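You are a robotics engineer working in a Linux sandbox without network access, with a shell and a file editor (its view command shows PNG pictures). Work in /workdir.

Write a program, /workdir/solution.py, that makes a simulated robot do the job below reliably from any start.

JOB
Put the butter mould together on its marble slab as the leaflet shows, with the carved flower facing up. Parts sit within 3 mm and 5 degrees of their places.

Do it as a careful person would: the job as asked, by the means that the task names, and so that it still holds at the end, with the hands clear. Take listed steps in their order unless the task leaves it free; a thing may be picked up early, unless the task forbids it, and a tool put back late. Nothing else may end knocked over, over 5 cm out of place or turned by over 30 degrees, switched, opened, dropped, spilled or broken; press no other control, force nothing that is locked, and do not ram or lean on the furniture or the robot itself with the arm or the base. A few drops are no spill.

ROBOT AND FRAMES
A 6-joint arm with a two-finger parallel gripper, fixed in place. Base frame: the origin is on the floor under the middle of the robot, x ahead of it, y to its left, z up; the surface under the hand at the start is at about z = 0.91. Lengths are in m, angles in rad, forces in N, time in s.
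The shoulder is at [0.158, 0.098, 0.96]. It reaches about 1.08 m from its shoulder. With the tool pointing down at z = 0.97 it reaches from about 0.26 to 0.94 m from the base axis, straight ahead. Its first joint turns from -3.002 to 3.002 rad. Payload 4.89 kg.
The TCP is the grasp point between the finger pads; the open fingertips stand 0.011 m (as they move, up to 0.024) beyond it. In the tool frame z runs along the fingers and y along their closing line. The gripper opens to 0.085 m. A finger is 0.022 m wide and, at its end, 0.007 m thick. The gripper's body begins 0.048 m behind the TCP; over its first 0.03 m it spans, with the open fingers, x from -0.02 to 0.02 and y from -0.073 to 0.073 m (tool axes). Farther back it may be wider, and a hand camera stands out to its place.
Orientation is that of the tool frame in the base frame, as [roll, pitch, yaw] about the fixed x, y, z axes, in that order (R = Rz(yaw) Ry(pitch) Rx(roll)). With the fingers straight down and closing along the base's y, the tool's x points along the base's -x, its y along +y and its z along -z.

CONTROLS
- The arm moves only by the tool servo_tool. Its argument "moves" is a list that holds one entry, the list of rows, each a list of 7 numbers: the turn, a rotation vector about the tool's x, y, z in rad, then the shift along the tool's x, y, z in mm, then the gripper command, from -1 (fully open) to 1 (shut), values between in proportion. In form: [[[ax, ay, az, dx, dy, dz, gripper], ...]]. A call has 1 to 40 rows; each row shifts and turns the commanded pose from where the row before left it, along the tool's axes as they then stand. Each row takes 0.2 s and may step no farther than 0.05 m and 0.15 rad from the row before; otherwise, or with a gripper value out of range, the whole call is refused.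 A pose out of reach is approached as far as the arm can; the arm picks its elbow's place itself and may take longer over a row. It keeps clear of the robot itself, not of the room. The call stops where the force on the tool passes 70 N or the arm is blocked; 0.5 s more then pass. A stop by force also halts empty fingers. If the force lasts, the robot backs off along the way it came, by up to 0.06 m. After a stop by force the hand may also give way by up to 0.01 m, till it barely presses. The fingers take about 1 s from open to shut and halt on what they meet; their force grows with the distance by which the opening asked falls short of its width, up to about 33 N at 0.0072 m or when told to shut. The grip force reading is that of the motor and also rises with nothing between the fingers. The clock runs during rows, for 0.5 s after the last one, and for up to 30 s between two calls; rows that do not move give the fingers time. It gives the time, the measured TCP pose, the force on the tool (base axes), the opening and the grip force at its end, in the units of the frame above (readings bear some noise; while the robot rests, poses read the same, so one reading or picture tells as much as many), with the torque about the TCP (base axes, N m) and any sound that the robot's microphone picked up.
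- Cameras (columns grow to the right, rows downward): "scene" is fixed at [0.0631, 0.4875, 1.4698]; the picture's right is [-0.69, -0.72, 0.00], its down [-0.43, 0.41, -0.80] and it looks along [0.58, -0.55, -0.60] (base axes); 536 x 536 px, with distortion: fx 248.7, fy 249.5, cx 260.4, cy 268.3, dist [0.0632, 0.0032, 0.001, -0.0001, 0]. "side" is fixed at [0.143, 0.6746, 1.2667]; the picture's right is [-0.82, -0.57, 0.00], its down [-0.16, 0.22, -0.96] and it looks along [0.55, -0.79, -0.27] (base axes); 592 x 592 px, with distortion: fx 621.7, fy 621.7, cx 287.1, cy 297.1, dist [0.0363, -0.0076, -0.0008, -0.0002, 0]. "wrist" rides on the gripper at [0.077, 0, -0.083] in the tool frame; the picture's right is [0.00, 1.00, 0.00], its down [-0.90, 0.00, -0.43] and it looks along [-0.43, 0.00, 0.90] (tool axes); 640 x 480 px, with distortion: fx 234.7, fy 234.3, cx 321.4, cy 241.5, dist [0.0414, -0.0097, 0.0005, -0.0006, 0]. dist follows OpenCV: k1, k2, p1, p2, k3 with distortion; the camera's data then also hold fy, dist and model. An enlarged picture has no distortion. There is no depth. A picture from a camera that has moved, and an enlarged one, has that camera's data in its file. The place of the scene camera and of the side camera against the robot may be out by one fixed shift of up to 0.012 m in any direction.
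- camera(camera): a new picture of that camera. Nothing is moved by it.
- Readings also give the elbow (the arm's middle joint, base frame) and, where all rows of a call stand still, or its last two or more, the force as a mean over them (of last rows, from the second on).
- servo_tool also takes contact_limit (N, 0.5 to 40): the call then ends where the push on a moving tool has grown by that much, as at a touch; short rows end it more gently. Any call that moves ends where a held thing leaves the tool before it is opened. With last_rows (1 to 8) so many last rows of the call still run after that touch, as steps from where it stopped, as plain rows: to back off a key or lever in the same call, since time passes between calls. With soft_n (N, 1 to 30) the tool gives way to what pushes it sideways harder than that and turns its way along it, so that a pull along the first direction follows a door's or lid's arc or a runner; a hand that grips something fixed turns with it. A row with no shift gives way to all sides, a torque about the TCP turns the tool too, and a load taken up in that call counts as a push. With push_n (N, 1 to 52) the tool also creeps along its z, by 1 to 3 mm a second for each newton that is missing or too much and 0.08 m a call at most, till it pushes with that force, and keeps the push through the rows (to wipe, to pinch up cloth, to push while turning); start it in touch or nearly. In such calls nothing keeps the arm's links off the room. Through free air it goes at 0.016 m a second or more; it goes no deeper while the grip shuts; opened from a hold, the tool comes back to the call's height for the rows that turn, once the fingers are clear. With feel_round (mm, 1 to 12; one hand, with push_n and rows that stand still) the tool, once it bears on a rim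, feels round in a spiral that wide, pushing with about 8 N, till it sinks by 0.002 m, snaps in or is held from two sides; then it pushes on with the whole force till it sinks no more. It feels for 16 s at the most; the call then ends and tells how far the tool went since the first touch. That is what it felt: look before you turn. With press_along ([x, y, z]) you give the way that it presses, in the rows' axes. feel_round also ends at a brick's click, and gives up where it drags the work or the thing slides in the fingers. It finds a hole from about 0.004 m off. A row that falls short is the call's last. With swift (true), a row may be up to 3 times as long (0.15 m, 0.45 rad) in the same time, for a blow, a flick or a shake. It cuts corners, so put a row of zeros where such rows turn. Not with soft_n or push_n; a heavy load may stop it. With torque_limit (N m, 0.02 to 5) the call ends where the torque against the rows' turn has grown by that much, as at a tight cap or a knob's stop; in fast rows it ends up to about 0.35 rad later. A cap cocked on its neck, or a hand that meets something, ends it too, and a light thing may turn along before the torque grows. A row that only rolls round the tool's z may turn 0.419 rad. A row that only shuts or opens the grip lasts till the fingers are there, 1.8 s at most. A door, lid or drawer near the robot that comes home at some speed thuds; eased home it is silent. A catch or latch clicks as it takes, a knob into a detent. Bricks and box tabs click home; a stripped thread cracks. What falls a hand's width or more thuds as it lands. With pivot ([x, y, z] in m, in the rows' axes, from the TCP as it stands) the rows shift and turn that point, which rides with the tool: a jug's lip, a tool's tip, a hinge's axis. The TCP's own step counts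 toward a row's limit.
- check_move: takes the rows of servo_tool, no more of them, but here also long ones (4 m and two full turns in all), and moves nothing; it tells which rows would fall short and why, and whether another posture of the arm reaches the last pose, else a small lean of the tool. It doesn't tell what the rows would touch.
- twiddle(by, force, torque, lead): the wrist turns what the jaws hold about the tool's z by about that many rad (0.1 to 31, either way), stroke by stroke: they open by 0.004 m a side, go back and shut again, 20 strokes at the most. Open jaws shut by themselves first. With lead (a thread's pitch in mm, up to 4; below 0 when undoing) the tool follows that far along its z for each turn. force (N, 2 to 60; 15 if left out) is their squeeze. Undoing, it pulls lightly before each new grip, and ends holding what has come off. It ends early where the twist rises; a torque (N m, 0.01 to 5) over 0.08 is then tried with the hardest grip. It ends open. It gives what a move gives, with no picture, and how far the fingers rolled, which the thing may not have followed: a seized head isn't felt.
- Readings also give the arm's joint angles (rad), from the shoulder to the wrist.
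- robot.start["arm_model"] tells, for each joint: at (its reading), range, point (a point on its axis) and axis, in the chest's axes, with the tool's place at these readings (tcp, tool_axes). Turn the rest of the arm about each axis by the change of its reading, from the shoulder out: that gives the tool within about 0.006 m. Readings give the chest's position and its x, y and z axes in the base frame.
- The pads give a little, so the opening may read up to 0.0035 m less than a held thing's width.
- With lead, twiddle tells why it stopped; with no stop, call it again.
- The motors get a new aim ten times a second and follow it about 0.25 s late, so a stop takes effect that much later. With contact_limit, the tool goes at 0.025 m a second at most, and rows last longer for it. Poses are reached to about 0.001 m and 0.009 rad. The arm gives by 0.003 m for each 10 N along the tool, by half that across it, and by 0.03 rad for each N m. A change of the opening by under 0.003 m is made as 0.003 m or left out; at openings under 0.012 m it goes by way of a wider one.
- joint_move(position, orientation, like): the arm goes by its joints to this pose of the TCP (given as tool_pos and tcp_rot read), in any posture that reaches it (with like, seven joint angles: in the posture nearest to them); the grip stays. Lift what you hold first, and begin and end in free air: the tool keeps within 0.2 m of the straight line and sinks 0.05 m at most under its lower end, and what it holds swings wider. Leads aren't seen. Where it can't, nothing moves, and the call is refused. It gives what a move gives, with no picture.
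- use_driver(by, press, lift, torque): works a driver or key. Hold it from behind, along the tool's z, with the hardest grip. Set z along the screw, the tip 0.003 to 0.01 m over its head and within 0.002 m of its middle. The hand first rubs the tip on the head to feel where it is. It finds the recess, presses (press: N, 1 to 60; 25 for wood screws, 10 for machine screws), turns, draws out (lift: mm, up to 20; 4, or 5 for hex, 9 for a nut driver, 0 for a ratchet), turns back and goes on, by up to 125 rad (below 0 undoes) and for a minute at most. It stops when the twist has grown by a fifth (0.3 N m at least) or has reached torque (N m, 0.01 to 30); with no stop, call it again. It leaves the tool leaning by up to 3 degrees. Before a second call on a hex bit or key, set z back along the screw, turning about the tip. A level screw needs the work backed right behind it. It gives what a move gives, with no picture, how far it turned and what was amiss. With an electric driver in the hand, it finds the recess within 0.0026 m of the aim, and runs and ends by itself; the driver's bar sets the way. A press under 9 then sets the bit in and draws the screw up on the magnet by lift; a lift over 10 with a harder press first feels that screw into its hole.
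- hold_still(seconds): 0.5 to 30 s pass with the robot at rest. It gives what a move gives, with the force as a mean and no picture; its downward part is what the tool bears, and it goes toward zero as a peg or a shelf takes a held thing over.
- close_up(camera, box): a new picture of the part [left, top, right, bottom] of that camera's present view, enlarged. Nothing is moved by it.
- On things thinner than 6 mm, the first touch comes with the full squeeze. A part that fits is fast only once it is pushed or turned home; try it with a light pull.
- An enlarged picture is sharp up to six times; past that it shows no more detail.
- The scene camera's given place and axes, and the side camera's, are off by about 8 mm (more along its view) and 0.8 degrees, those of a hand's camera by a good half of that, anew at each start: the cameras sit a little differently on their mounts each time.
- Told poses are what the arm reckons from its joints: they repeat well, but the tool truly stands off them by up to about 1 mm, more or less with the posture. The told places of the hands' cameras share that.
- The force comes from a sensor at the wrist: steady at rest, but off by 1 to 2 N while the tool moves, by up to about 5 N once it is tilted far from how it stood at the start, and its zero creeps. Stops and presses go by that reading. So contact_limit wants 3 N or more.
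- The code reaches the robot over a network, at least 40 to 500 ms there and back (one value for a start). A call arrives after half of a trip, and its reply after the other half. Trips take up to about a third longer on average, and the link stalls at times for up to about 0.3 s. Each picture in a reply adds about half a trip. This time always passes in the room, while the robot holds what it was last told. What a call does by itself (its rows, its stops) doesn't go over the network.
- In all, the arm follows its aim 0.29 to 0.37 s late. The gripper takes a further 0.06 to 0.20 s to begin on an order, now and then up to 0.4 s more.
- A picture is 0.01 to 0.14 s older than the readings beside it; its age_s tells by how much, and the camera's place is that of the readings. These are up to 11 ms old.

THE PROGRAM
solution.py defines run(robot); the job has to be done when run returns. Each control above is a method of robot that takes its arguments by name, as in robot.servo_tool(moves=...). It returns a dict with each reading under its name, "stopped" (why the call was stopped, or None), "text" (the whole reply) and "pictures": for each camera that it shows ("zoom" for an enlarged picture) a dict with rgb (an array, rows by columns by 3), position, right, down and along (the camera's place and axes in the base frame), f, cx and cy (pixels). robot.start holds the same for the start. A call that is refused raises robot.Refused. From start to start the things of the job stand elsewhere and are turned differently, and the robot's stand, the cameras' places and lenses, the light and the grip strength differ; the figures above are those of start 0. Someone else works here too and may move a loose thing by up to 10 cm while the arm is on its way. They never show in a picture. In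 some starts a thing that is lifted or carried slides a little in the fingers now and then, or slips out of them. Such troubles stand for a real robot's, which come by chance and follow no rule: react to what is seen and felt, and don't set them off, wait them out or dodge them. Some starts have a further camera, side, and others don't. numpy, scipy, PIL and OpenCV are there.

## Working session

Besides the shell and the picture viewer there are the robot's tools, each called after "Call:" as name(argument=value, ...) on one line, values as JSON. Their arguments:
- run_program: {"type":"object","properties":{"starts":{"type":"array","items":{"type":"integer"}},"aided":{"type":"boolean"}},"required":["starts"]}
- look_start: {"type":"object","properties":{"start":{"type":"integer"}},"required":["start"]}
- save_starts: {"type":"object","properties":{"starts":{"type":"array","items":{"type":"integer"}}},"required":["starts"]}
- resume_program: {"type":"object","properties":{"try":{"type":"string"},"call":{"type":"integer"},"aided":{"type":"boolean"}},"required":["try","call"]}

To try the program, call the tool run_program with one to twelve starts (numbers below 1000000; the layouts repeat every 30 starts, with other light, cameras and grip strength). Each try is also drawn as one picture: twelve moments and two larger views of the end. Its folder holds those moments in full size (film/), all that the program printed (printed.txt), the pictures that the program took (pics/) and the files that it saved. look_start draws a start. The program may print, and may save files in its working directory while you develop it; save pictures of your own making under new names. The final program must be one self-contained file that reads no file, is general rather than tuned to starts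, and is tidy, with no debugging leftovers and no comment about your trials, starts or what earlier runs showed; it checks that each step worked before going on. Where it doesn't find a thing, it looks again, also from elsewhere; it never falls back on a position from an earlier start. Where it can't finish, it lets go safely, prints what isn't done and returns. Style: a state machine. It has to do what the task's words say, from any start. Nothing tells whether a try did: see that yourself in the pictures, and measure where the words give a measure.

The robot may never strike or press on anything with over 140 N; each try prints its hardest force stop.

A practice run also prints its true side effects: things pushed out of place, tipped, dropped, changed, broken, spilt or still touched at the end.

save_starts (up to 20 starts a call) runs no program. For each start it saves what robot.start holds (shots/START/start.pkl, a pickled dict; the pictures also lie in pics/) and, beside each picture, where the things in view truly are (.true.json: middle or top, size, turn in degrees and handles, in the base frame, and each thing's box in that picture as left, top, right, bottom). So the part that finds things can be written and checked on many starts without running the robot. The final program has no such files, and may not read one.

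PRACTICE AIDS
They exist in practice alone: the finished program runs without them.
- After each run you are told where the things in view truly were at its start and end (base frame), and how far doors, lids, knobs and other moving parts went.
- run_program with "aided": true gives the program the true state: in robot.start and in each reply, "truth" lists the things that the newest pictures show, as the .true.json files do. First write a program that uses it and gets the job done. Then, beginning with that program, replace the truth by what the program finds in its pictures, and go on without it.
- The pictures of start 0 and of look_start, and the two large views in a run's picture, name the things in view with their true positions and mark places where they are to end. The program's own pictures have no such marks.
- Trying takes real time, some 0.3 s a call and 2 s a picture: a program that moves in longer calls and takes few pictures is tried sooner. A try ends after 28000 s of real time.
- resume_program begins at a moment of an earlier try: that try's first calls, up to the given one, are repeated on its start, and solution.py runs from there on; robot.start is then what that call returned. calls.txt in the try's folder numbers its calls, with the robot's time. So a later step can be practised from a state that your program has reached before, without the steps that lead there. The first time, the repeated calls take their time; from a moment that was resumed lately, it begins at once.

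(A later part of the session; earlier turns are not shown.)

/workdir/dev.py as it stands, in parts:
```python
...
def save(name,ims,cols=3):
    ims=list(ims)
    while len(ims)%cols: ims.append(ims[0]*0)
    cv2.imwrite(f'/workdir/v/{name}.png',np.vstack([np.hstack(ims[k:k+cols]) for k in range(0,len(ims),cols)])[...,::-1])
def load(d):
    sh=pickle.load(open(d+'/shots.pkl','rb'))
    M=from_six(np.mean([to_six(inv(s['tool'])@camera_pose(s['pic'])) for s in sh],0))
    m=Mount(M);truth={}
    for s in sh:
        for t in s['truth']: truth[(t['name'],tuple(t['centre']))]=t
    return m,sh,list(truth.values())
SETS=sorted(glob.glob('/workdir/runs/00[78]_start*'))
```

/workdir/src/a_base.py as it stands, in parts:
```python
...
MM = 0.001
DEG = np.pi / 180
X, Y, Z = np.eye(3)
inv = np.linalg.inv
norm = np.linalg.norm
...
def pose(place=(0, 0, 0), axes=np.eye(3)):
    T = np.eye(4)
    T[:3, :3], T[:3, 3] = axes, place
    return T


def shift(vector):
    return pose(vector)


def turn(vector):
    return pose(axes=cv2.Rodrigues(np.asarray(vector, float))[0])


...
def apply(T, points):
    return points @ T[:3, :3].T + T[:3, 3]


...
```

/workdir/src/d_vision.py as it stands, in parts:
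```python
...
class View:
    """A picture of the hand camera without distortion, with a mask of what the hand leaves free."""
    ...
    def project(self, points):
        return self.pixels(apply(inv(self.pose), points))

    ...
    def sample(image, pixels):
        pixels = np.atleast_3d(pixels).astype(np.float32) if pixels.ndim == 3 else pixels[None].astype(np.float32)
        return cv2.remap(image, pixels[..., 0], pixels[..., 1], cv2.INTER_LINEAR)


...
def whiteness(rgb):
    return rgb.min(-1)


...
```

View /workdir/v/a.png

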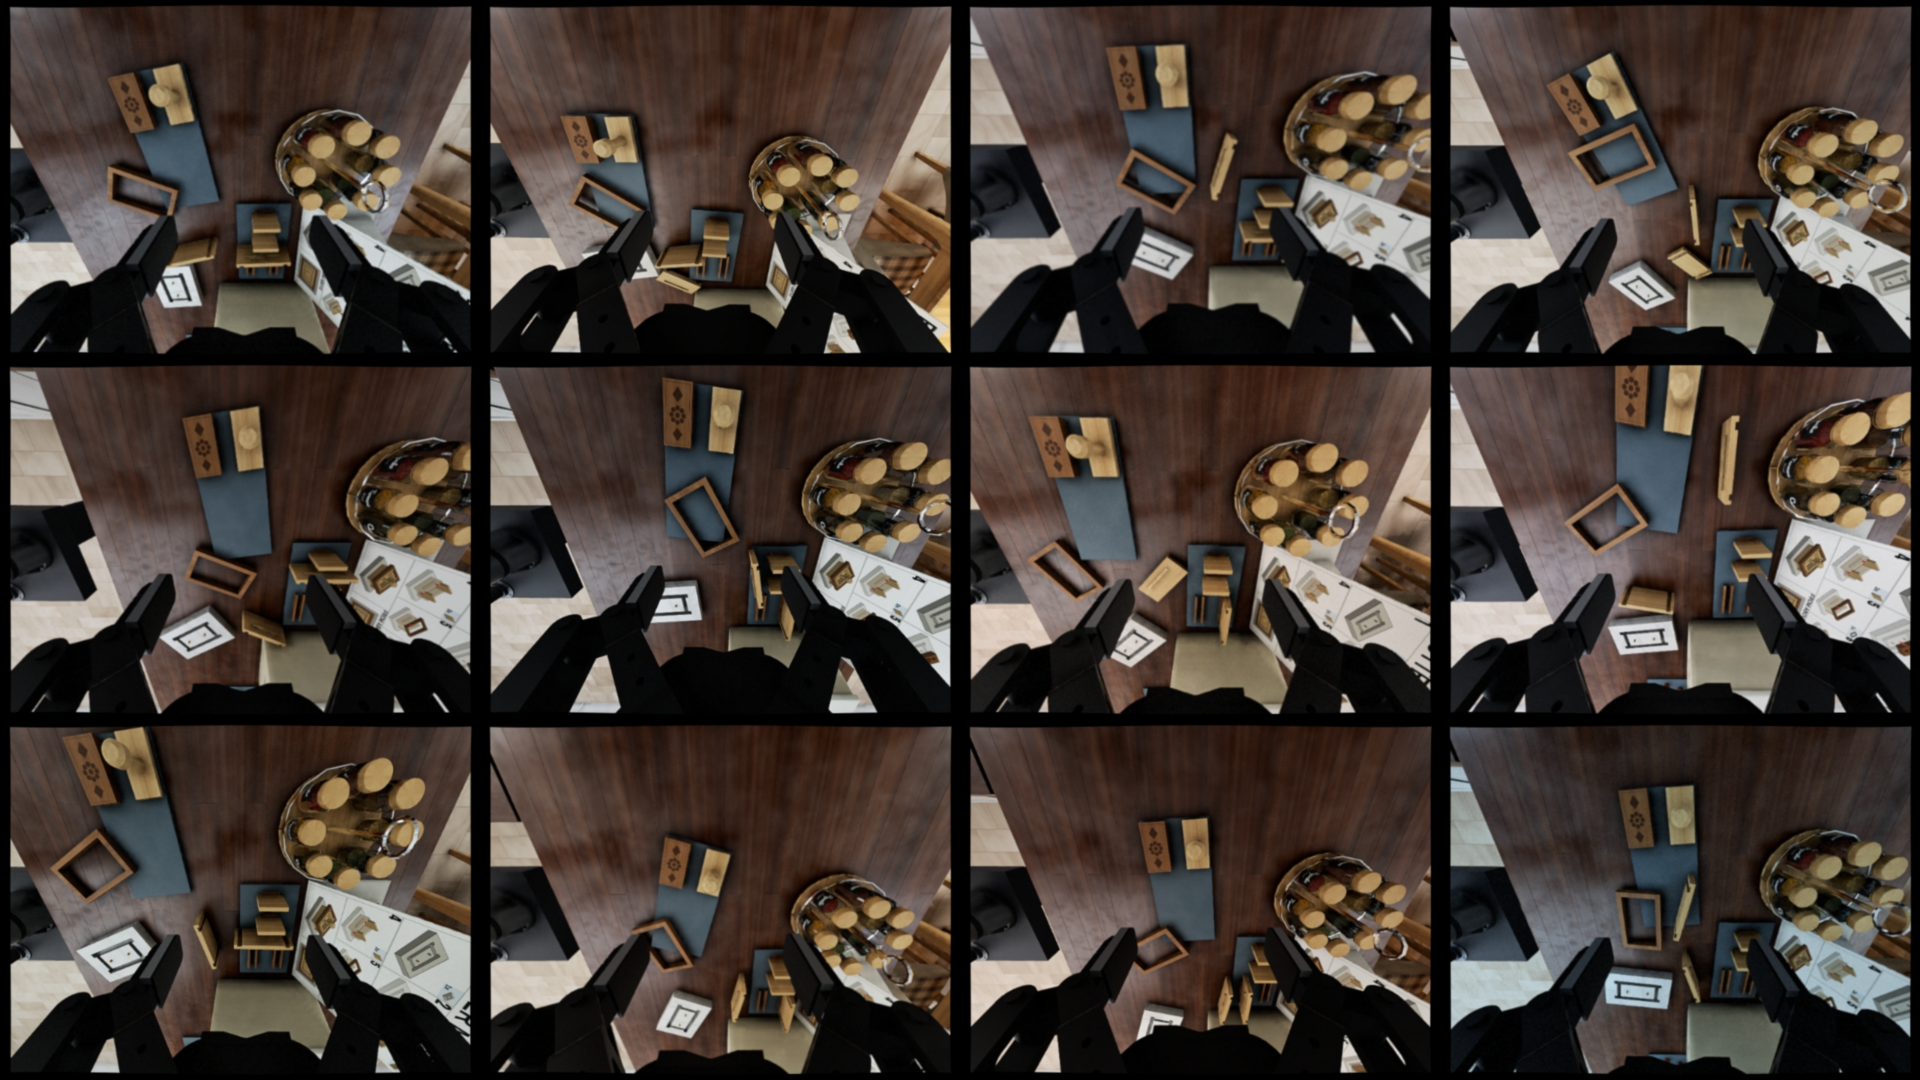

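View /workdir/v/b.png

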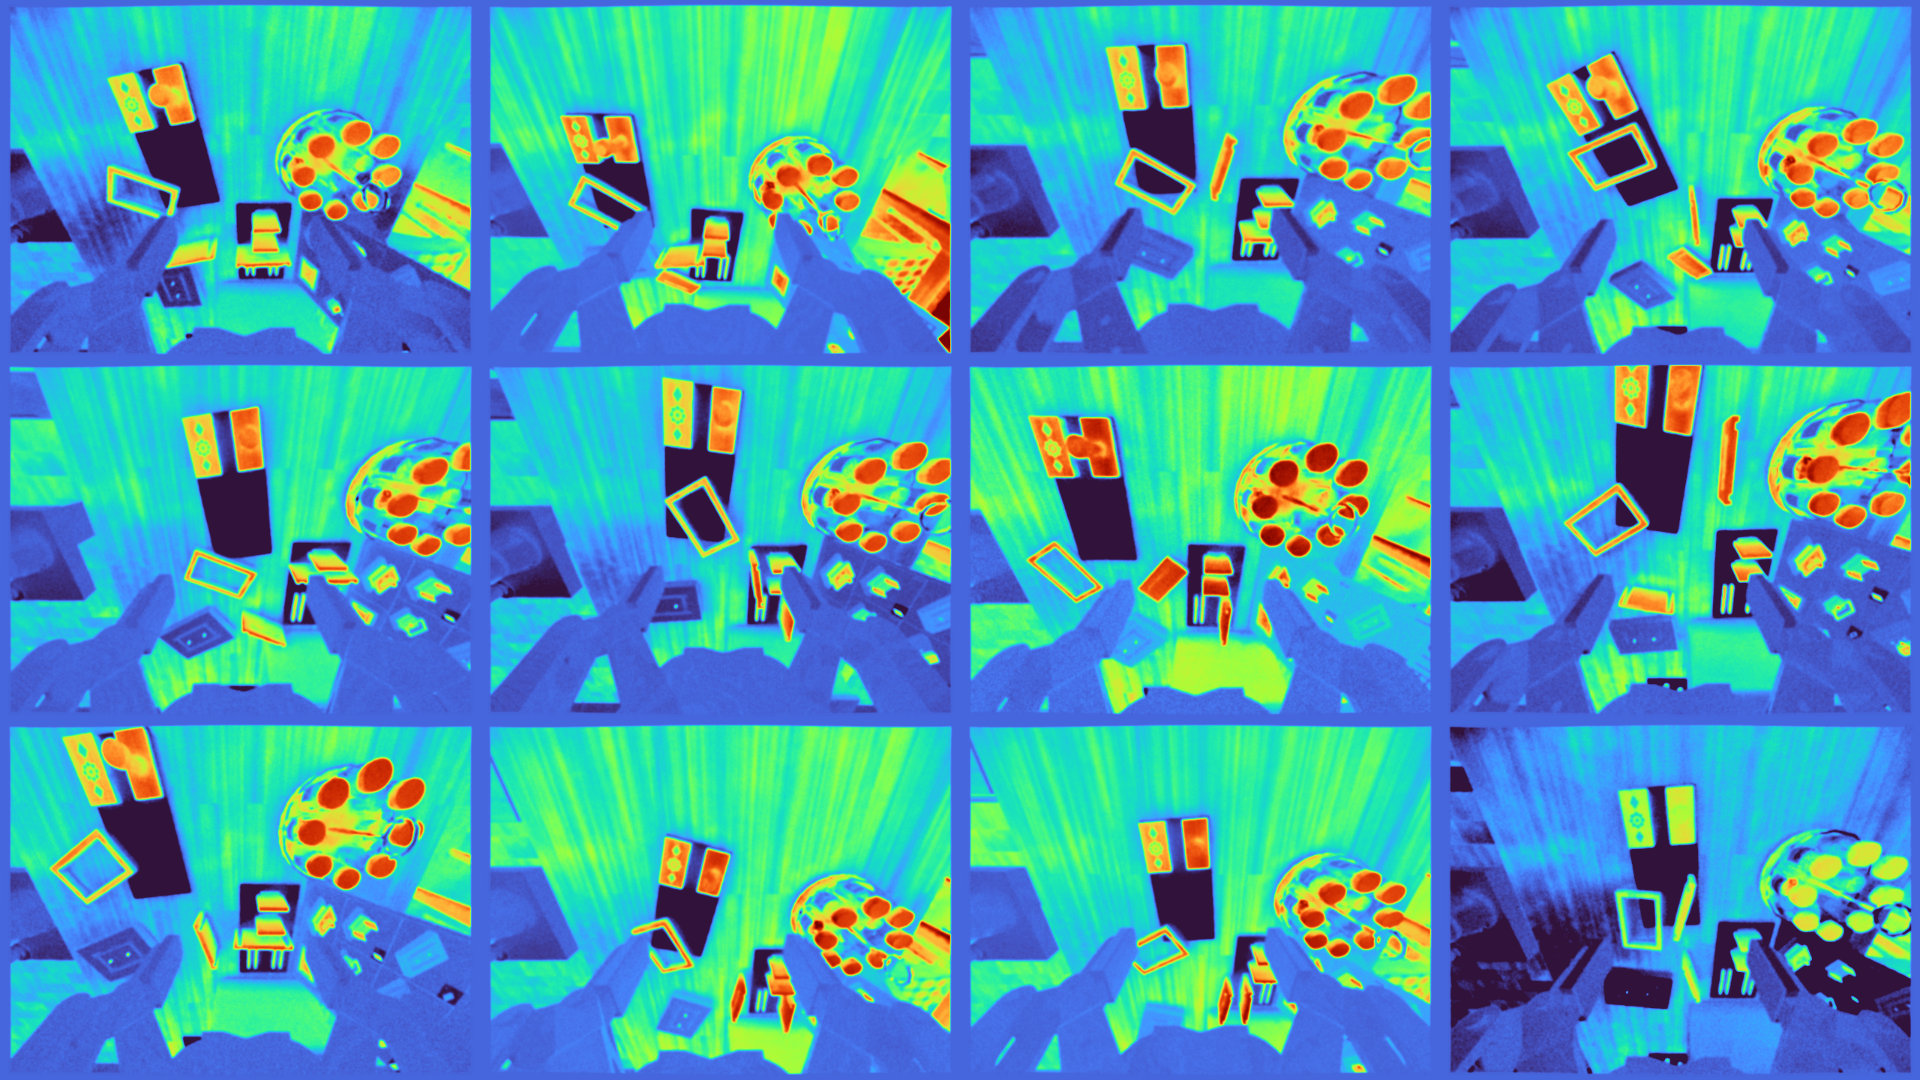

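```bash
cd /workdir && cat >> dev.py <<'EOF'
NAMES={'marble slab':SLAB,'carved flower block':BLOCK,'long mould wall':LONG_WALL,'short mould wall':SHORT_WALL,'mould collar':COLLAR,'butter presser':PRESSER}
def truth_poses(t):
    """candidate poses for a truth item"""
    s=NAMES[t['name']];out=[]
    yaw=t['yaw']*DEG+(np.pi/2 if s is SHORT_WALL else 0)
    if t['tilt']>45: Rs=[turn(yaw*Z)@turn(k*np.pi/2*X) for k in(1,-1)]+[turn((yaw+np.pi)*Z)@turn(k*np.pi/2*X) for k in(1,-1)]
    else: Rs=[turn(yaw*Z)]
    return s,[shift(t['centre'])@R@shift(-s.middle) for R in Rs]
def getset(d):
    m,sh,truth=load(d); m.error=pickle.load(open(d+'/X.pkl','rb'))
    return m,[View(s['pic'],m,s['width']) for s in sh if s['name']=='survey'],[t for t in truth if t['name'] in NAMES]
EOF
cat > t5.py <<'EOF'
exec(open('dev.py').read())
ims=[];ims2=[]
for d in SETS:
    m,vs,truth=getset(d)
    ws=[]
    for v in vs:
        px=v.rgb[v.free>0]; w=whiteness(px); ws.append(np.median(px[w>np.percentile(w,99)],0))
    white=np.median(ws,0)
    print(d[-8:],white,np.array(ws).std(0), np.median(vs[1].rgb[vs[1].free>0],0)/white)
    v=vs[3]; c=v.rgb/white
    f=(c[...,1]-c[...,2])
    ims.append(cv2.resize(cv2.applyColorMap(np.clip(f*800+50,0,255).astype(np.uint8),cv2.COLORMAP_TURBO)[...,::-1],(480,360)))
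    f=(c[...,1]-c[...,2])/(c[...,1]+0.1)
    ims2.append(cv2.resize(cv2.applyColorMap(np.clip(f*500+50,0,255).astype(np.uint8),cv2.COLORMAP_TURBO)[...,::-1],(480,360)))
save('a',ims[:12],4);save('b',ims2[:12],4)
EOF
python3 t5.py
```

```text
7_start2 [202.83 208.97 210.47] [11.73 11.24 11.06] [0.28 0.2  0.17]
7_start3 [205.24 201.4  191.94] [9.45 9.03 9.48] [0.36 0.25 0.21]
8_start0 [224.33 225.42 222.96] [11.84 12.02 12.22] [0.34 0.25 0.21]
_start11 [224.61 223.6  220.65] [7.13 7.01 7.  ] [0.36 0.26 0.22]
_start12 [212.9  215.56 217.96] [8.78 9.18 9.55] [0.33 0.23 0.19]
_start14 [206.37 211.15 214.04] [6.15 6.11 5.71] [0.31 0.22 0.17]
_start15 [215.94 208.81 202.63] [14.06 13.9  13.66] [0.32 0.23 0.19]
_start20 [221.95 222.18 223.77] [7.46 7.54 7.58] [0.36 0.26 0.23]
_start22 [202.76 208.62 208.25] [8.09 8.38 9.53] [0.34 0.24 0.19]
_start24 [210.19 209.   205.89] [4.84 6.11 8.27] [0.34 0.23 0.18]
_start25 [197.72 190.99 183.35] [13.03 13.53 14.87] [0.35 0.23 0.19]
_start31 [185.56 209.9  221.29] [5.56 7.37 9.68] [0.31 0.22 0.18]
8_start4 [193.72 186.92 182.41] [9.33 8.78 7.94] [0.28 0.19 0.16]
8_start8 [205.06 205.6  196.97] [11.87 11.85 11.55] [0.33 0.23 0.17]
```

View /workdir/v/b.png

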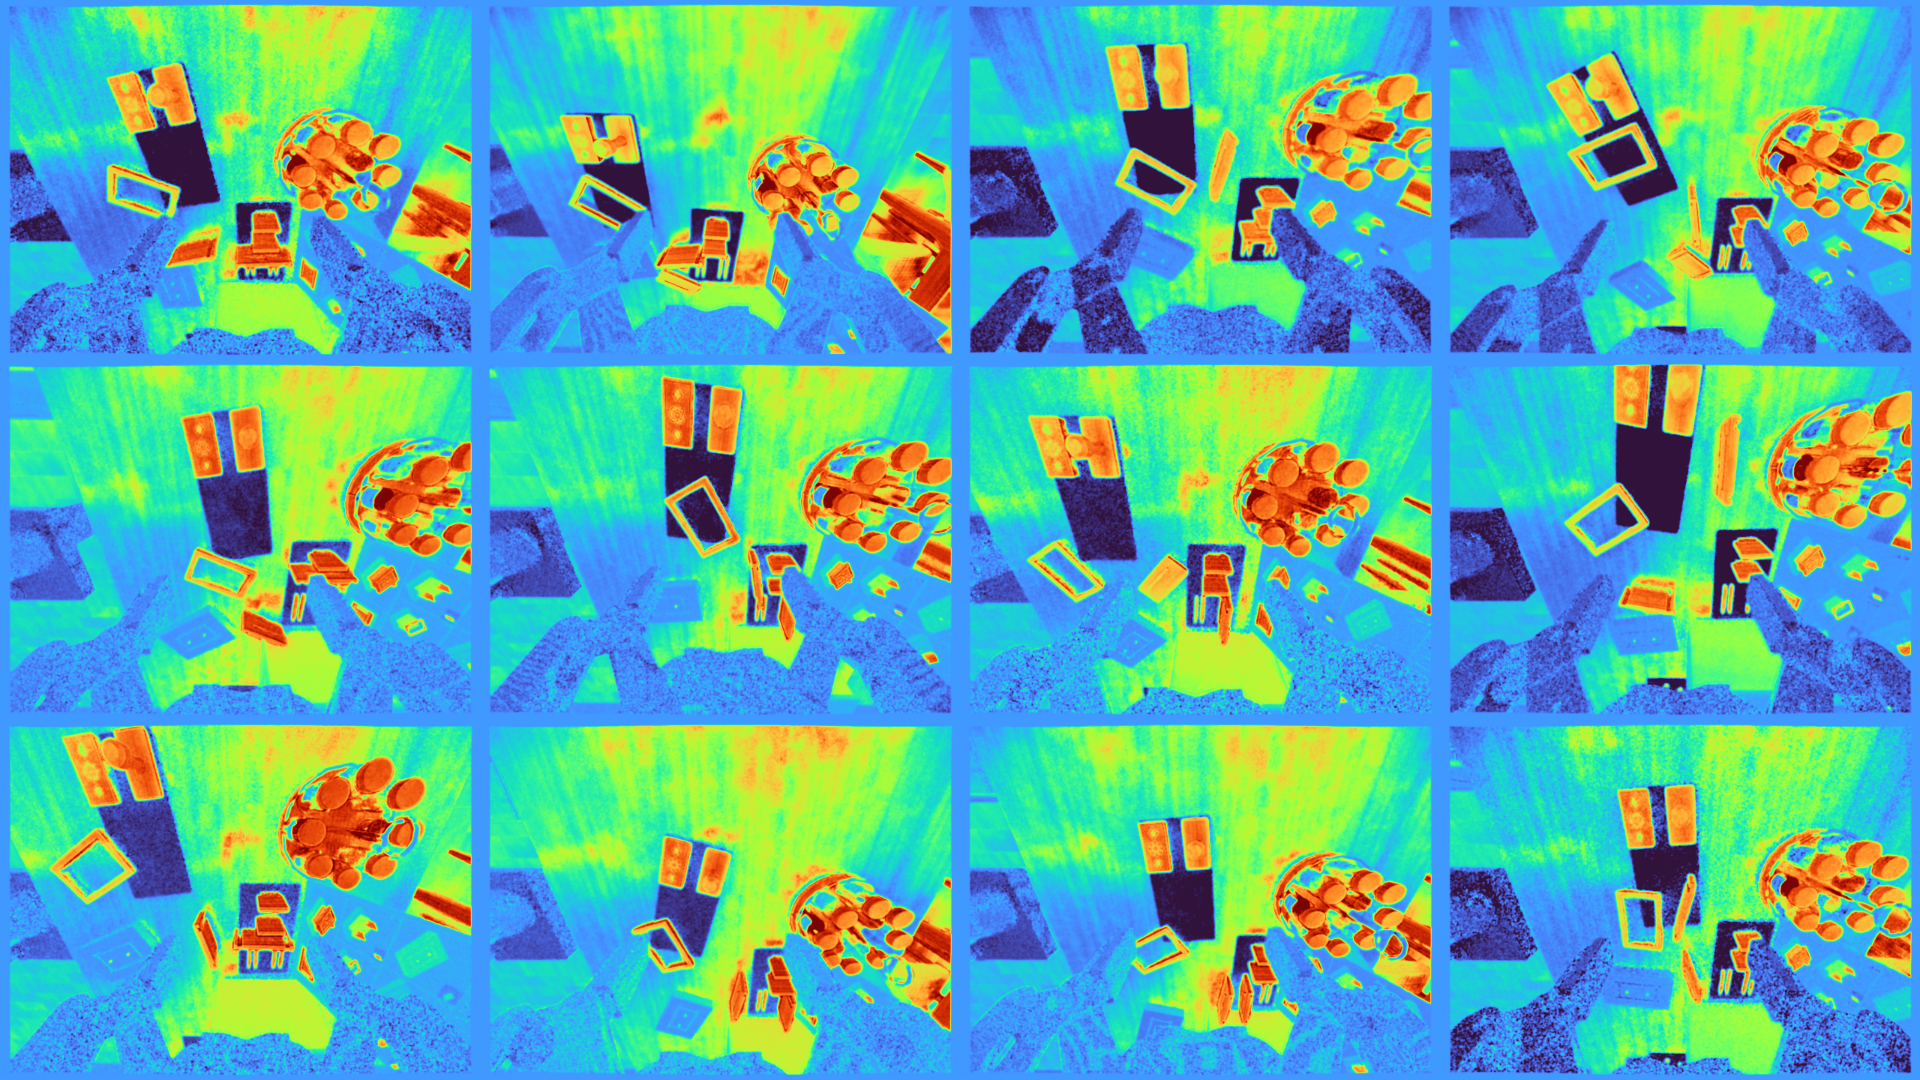

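View /workdir/v/a.png

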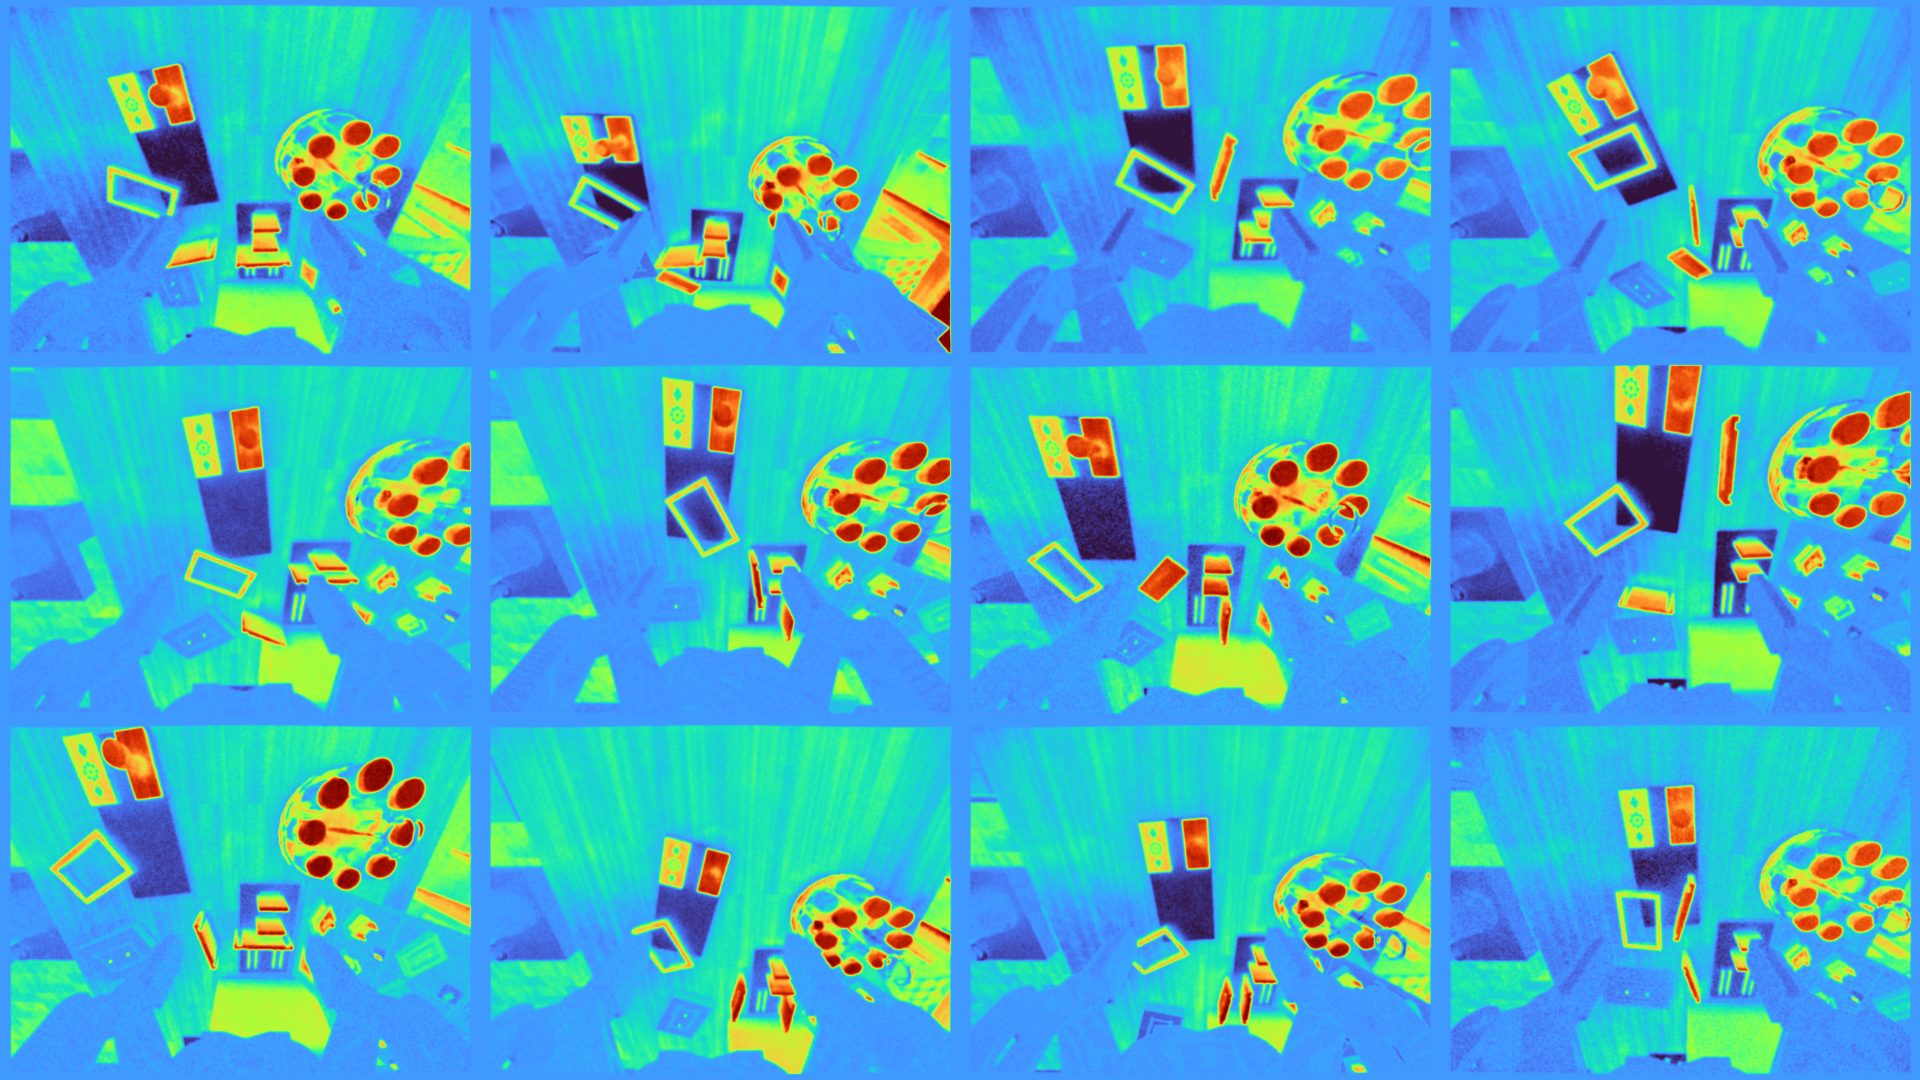

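```bash
cd /workdir && cat > t6.py <<'EOF'
exec(open('dev.py').read())
CELL=0.002
xs=np.arange(0.25,1.05,CELL);ys=np.arange(-0.6,0.55,CELL)
P=np.stack(np.meshgrid(xs,ys,[0],indexing='ij'),-1)[:,:,0]
ims=[]
for name in sys.argv[1:]:
    d=[s for s in SETS if s.endswith('start'+name)][0]
    m,vs,truth=getset(d)
    ws=[]
    for v in vs:
        px=v.rgb[v.free>0]; w=whiteness(px); ws.append(np.median(px[w>np.percentile(w,99)],0))
    white=np.median(ws,0)
    for z,lo,hi in((0.931,.06,.11),(0.976,.08,.18),(0.986,.08,.18)):
        t=time.time()
        S=0;N=0
        for v in vs:
            c=v.rgb/white.astype(np.float32); p=np.clip((c[...,1]-c[...,2]-lo)/(hi-lo),0,1)
            u=v.project(P+z*Z); ok=v.sample(v.free,u)
            S=S+v.sample(p,u)*ok;N=N+ok
        ims.append(np.dstack([(S/(N+0.3))**2*255]*3).astype(np.uint8)); print(time.time()-t)
save('a',ims,3)
EOF
python3 t6.py 3 12 24
```

```text
0.11025142669677734
0.11624312400817871
0.08544802665710449
0.07261276245117188
0.07005453109741211
0.07125234603881836
0.07009530067443848
0.07027959823608398
0.07024431228637695
```

View /workdir/v/a.png

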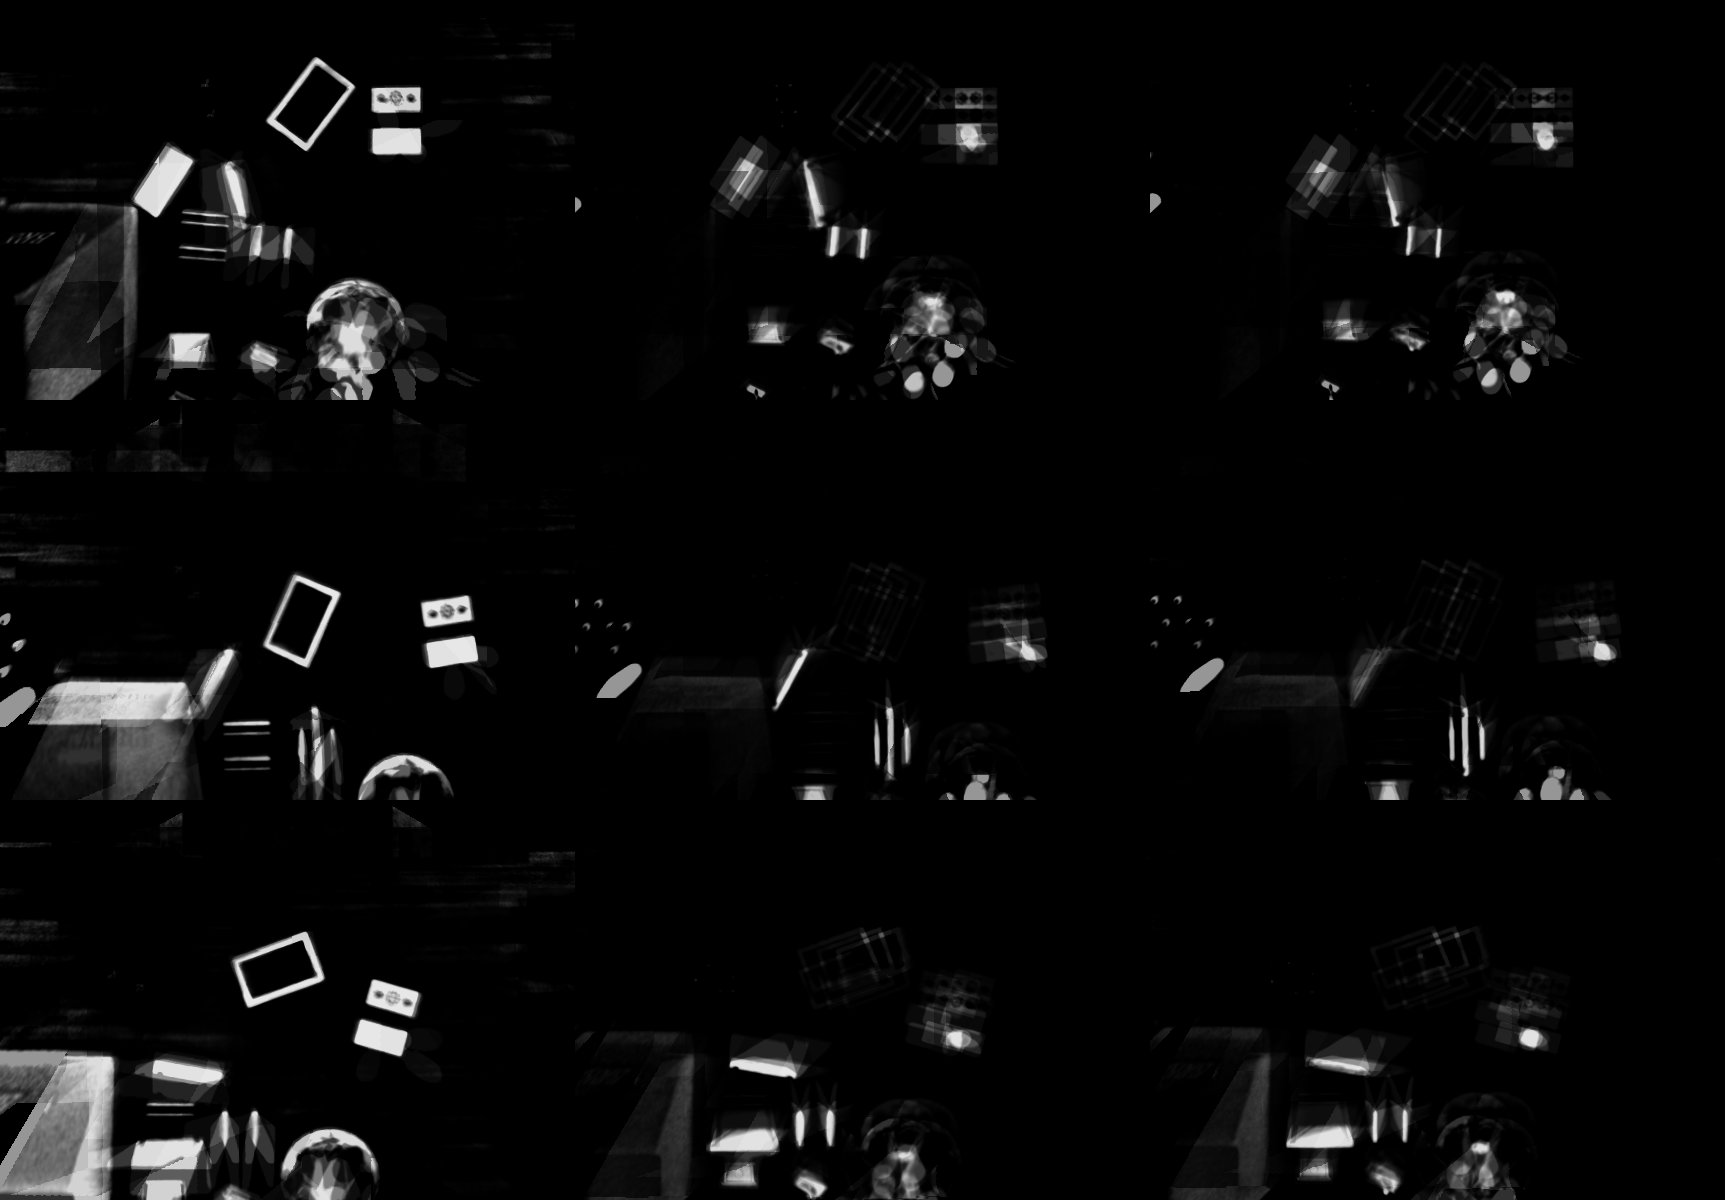

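```bash
cd /workdir && cat > t7.py <<'EOF'
exec(open('dev.py').read())
from collections import defaultdict
st=defaultdict(list)
for d in SETS:
    m,vs,truth=getset(d)
    ws=[]
    for v in vs:
        px=v.rgb[v.free>0]; w=whiteness(px); ws.append(np.median(px[w>np.percentile(w,99)],0))
    white=np.median(ws,0)
    for t in truth:
        if t['tilt']>3: continue
        s,Ts=truth_poses(t);T=Ts[0]
        xs=np.linspace(-1,1,15)
        pts={SLAB:[(x*80,55,0) for x in xs],BLOCK:[(x*40,19,18) for x in xs],LONG_WALL:[(x*40,0,66) for x in xs],SHORT_WALL:[(x*22,0,66) for x in xs],COLLAR:[(x*70,45,16) for x in xs],PRESSER:[(x*40,19,12) for x in xs]}[s]
        side={LONG_WALL:[[(x*40,k*6,30) for x in xs] for k in(-1,1)]}.get(s,[])
        for nm,p in [('top',pts)]+[('side',q) for q in side]:
          p=np.array(p)*MM
          for v in vs:
            eye=apply(inv(T),v.pose[:3,3])
            if nm=='side' and eye[1]*np.sign(p[0,1])<0.1: continue
            u=v.project(apply(T,p)); ok=v.sample(v.free,u)[0]>0
            if ok.sum()>10 and norm(eye)<0.5:
                c=np.median(v.sample(v.rgb,u)[0][ok],0)/white
                st[t['name']+nm].append([c[1],c[1]-c[2],c[1]/c[0],c.min()])
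    xs=np.array([(x,y,0.91) for x in np.arange(.35,.7,.02) for y in np.arange(.42,.5,.02)])
    for v in vs:
        u=v.project(xs); ok=v.sample(v.free,u)[0]>0
        for c in v.sample(v.rgb,u)[0][ok]/white: st['counter'].append([c[1],c[1]-c[2],c[1]/c[0],c.min()])
np.set_printoptions(precision=3)
for k,a in st.items():
    print(k,len(a)); print(np.percentile(a,[1,10,50,90,99],axis=0).T)
EOF
python3 t7.py
```

```text
marble slabtop 40
[[ 0.873  0.925  0.986  1.01   1.045]
 [-0.019 -0.011 -0.001  0.003  0.008]
 [ 0.992  0.998  1.003  1.011  1.013]
 [ 0.87   0.917  0.984  1.006  1.042]]
long mould walltop 48
[[0.397 0.464 0.652 0.741 0.779]
 [0.123 0.146 0.208 0.245 0.258]
 [0.783 0.795 0.817 0.858 0.882]
 [0.262 0.318 0.431 0.513 0.584]]
long mould wallside 23
[[0.157 0.188 0.477 0.608 0.669]
 [0.089 0.1   0.161 0.22  0.235]
 [0.653 0.684 0.761 0.793 0.814]
 [0.067 0.092 0.297 0.376 0.439]]
short mould walltop 51
[[0.559 0.615 0.708 0.761 0.785]
 [0.171 0.193 0.216 0.241 0.264]
 [0.8   0.808 0.827 0.875 0.888]
 [0.381 0.405 0.472 0.535 0.573]]
carved flower blocktop 40
[[0.266 0.302 0.36  0.422 0.469]
 [0.107 0.116 0.136 0.152 0.173]
 [0.632 0.649 0.673 0.697 0.719]
 [0.153 0.176 0.223 0.283 0.318]]
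butter pressertop 35
[[0.494 0.536 0.631 0.746 0.824]
 [0.147 0.163 0.195 0.213 0.229]
 [0.791 0.804 0.837 0.88  0.898]
 [0.323 0.358 0.438 0.545 0.624]]
counter 2406
[[0.036 0.071 0.127 0.198 0.362]
 [0.016 0.031 0.047 0.066 0.111]
 [0.298 0.42  0.547 0.655 0.783]
 [0.013 0.03  0.078 0.15  0.272]]
mould collartop 17
[[0.366 0.415 0.473 0.563 0.637]
 [0.117 0.131 0.155 0.201 0.206]
 [0.682 0.697 0.721 0.753 0.762]
 [0.222 0.265 0.307 0.37  0.434]]
```

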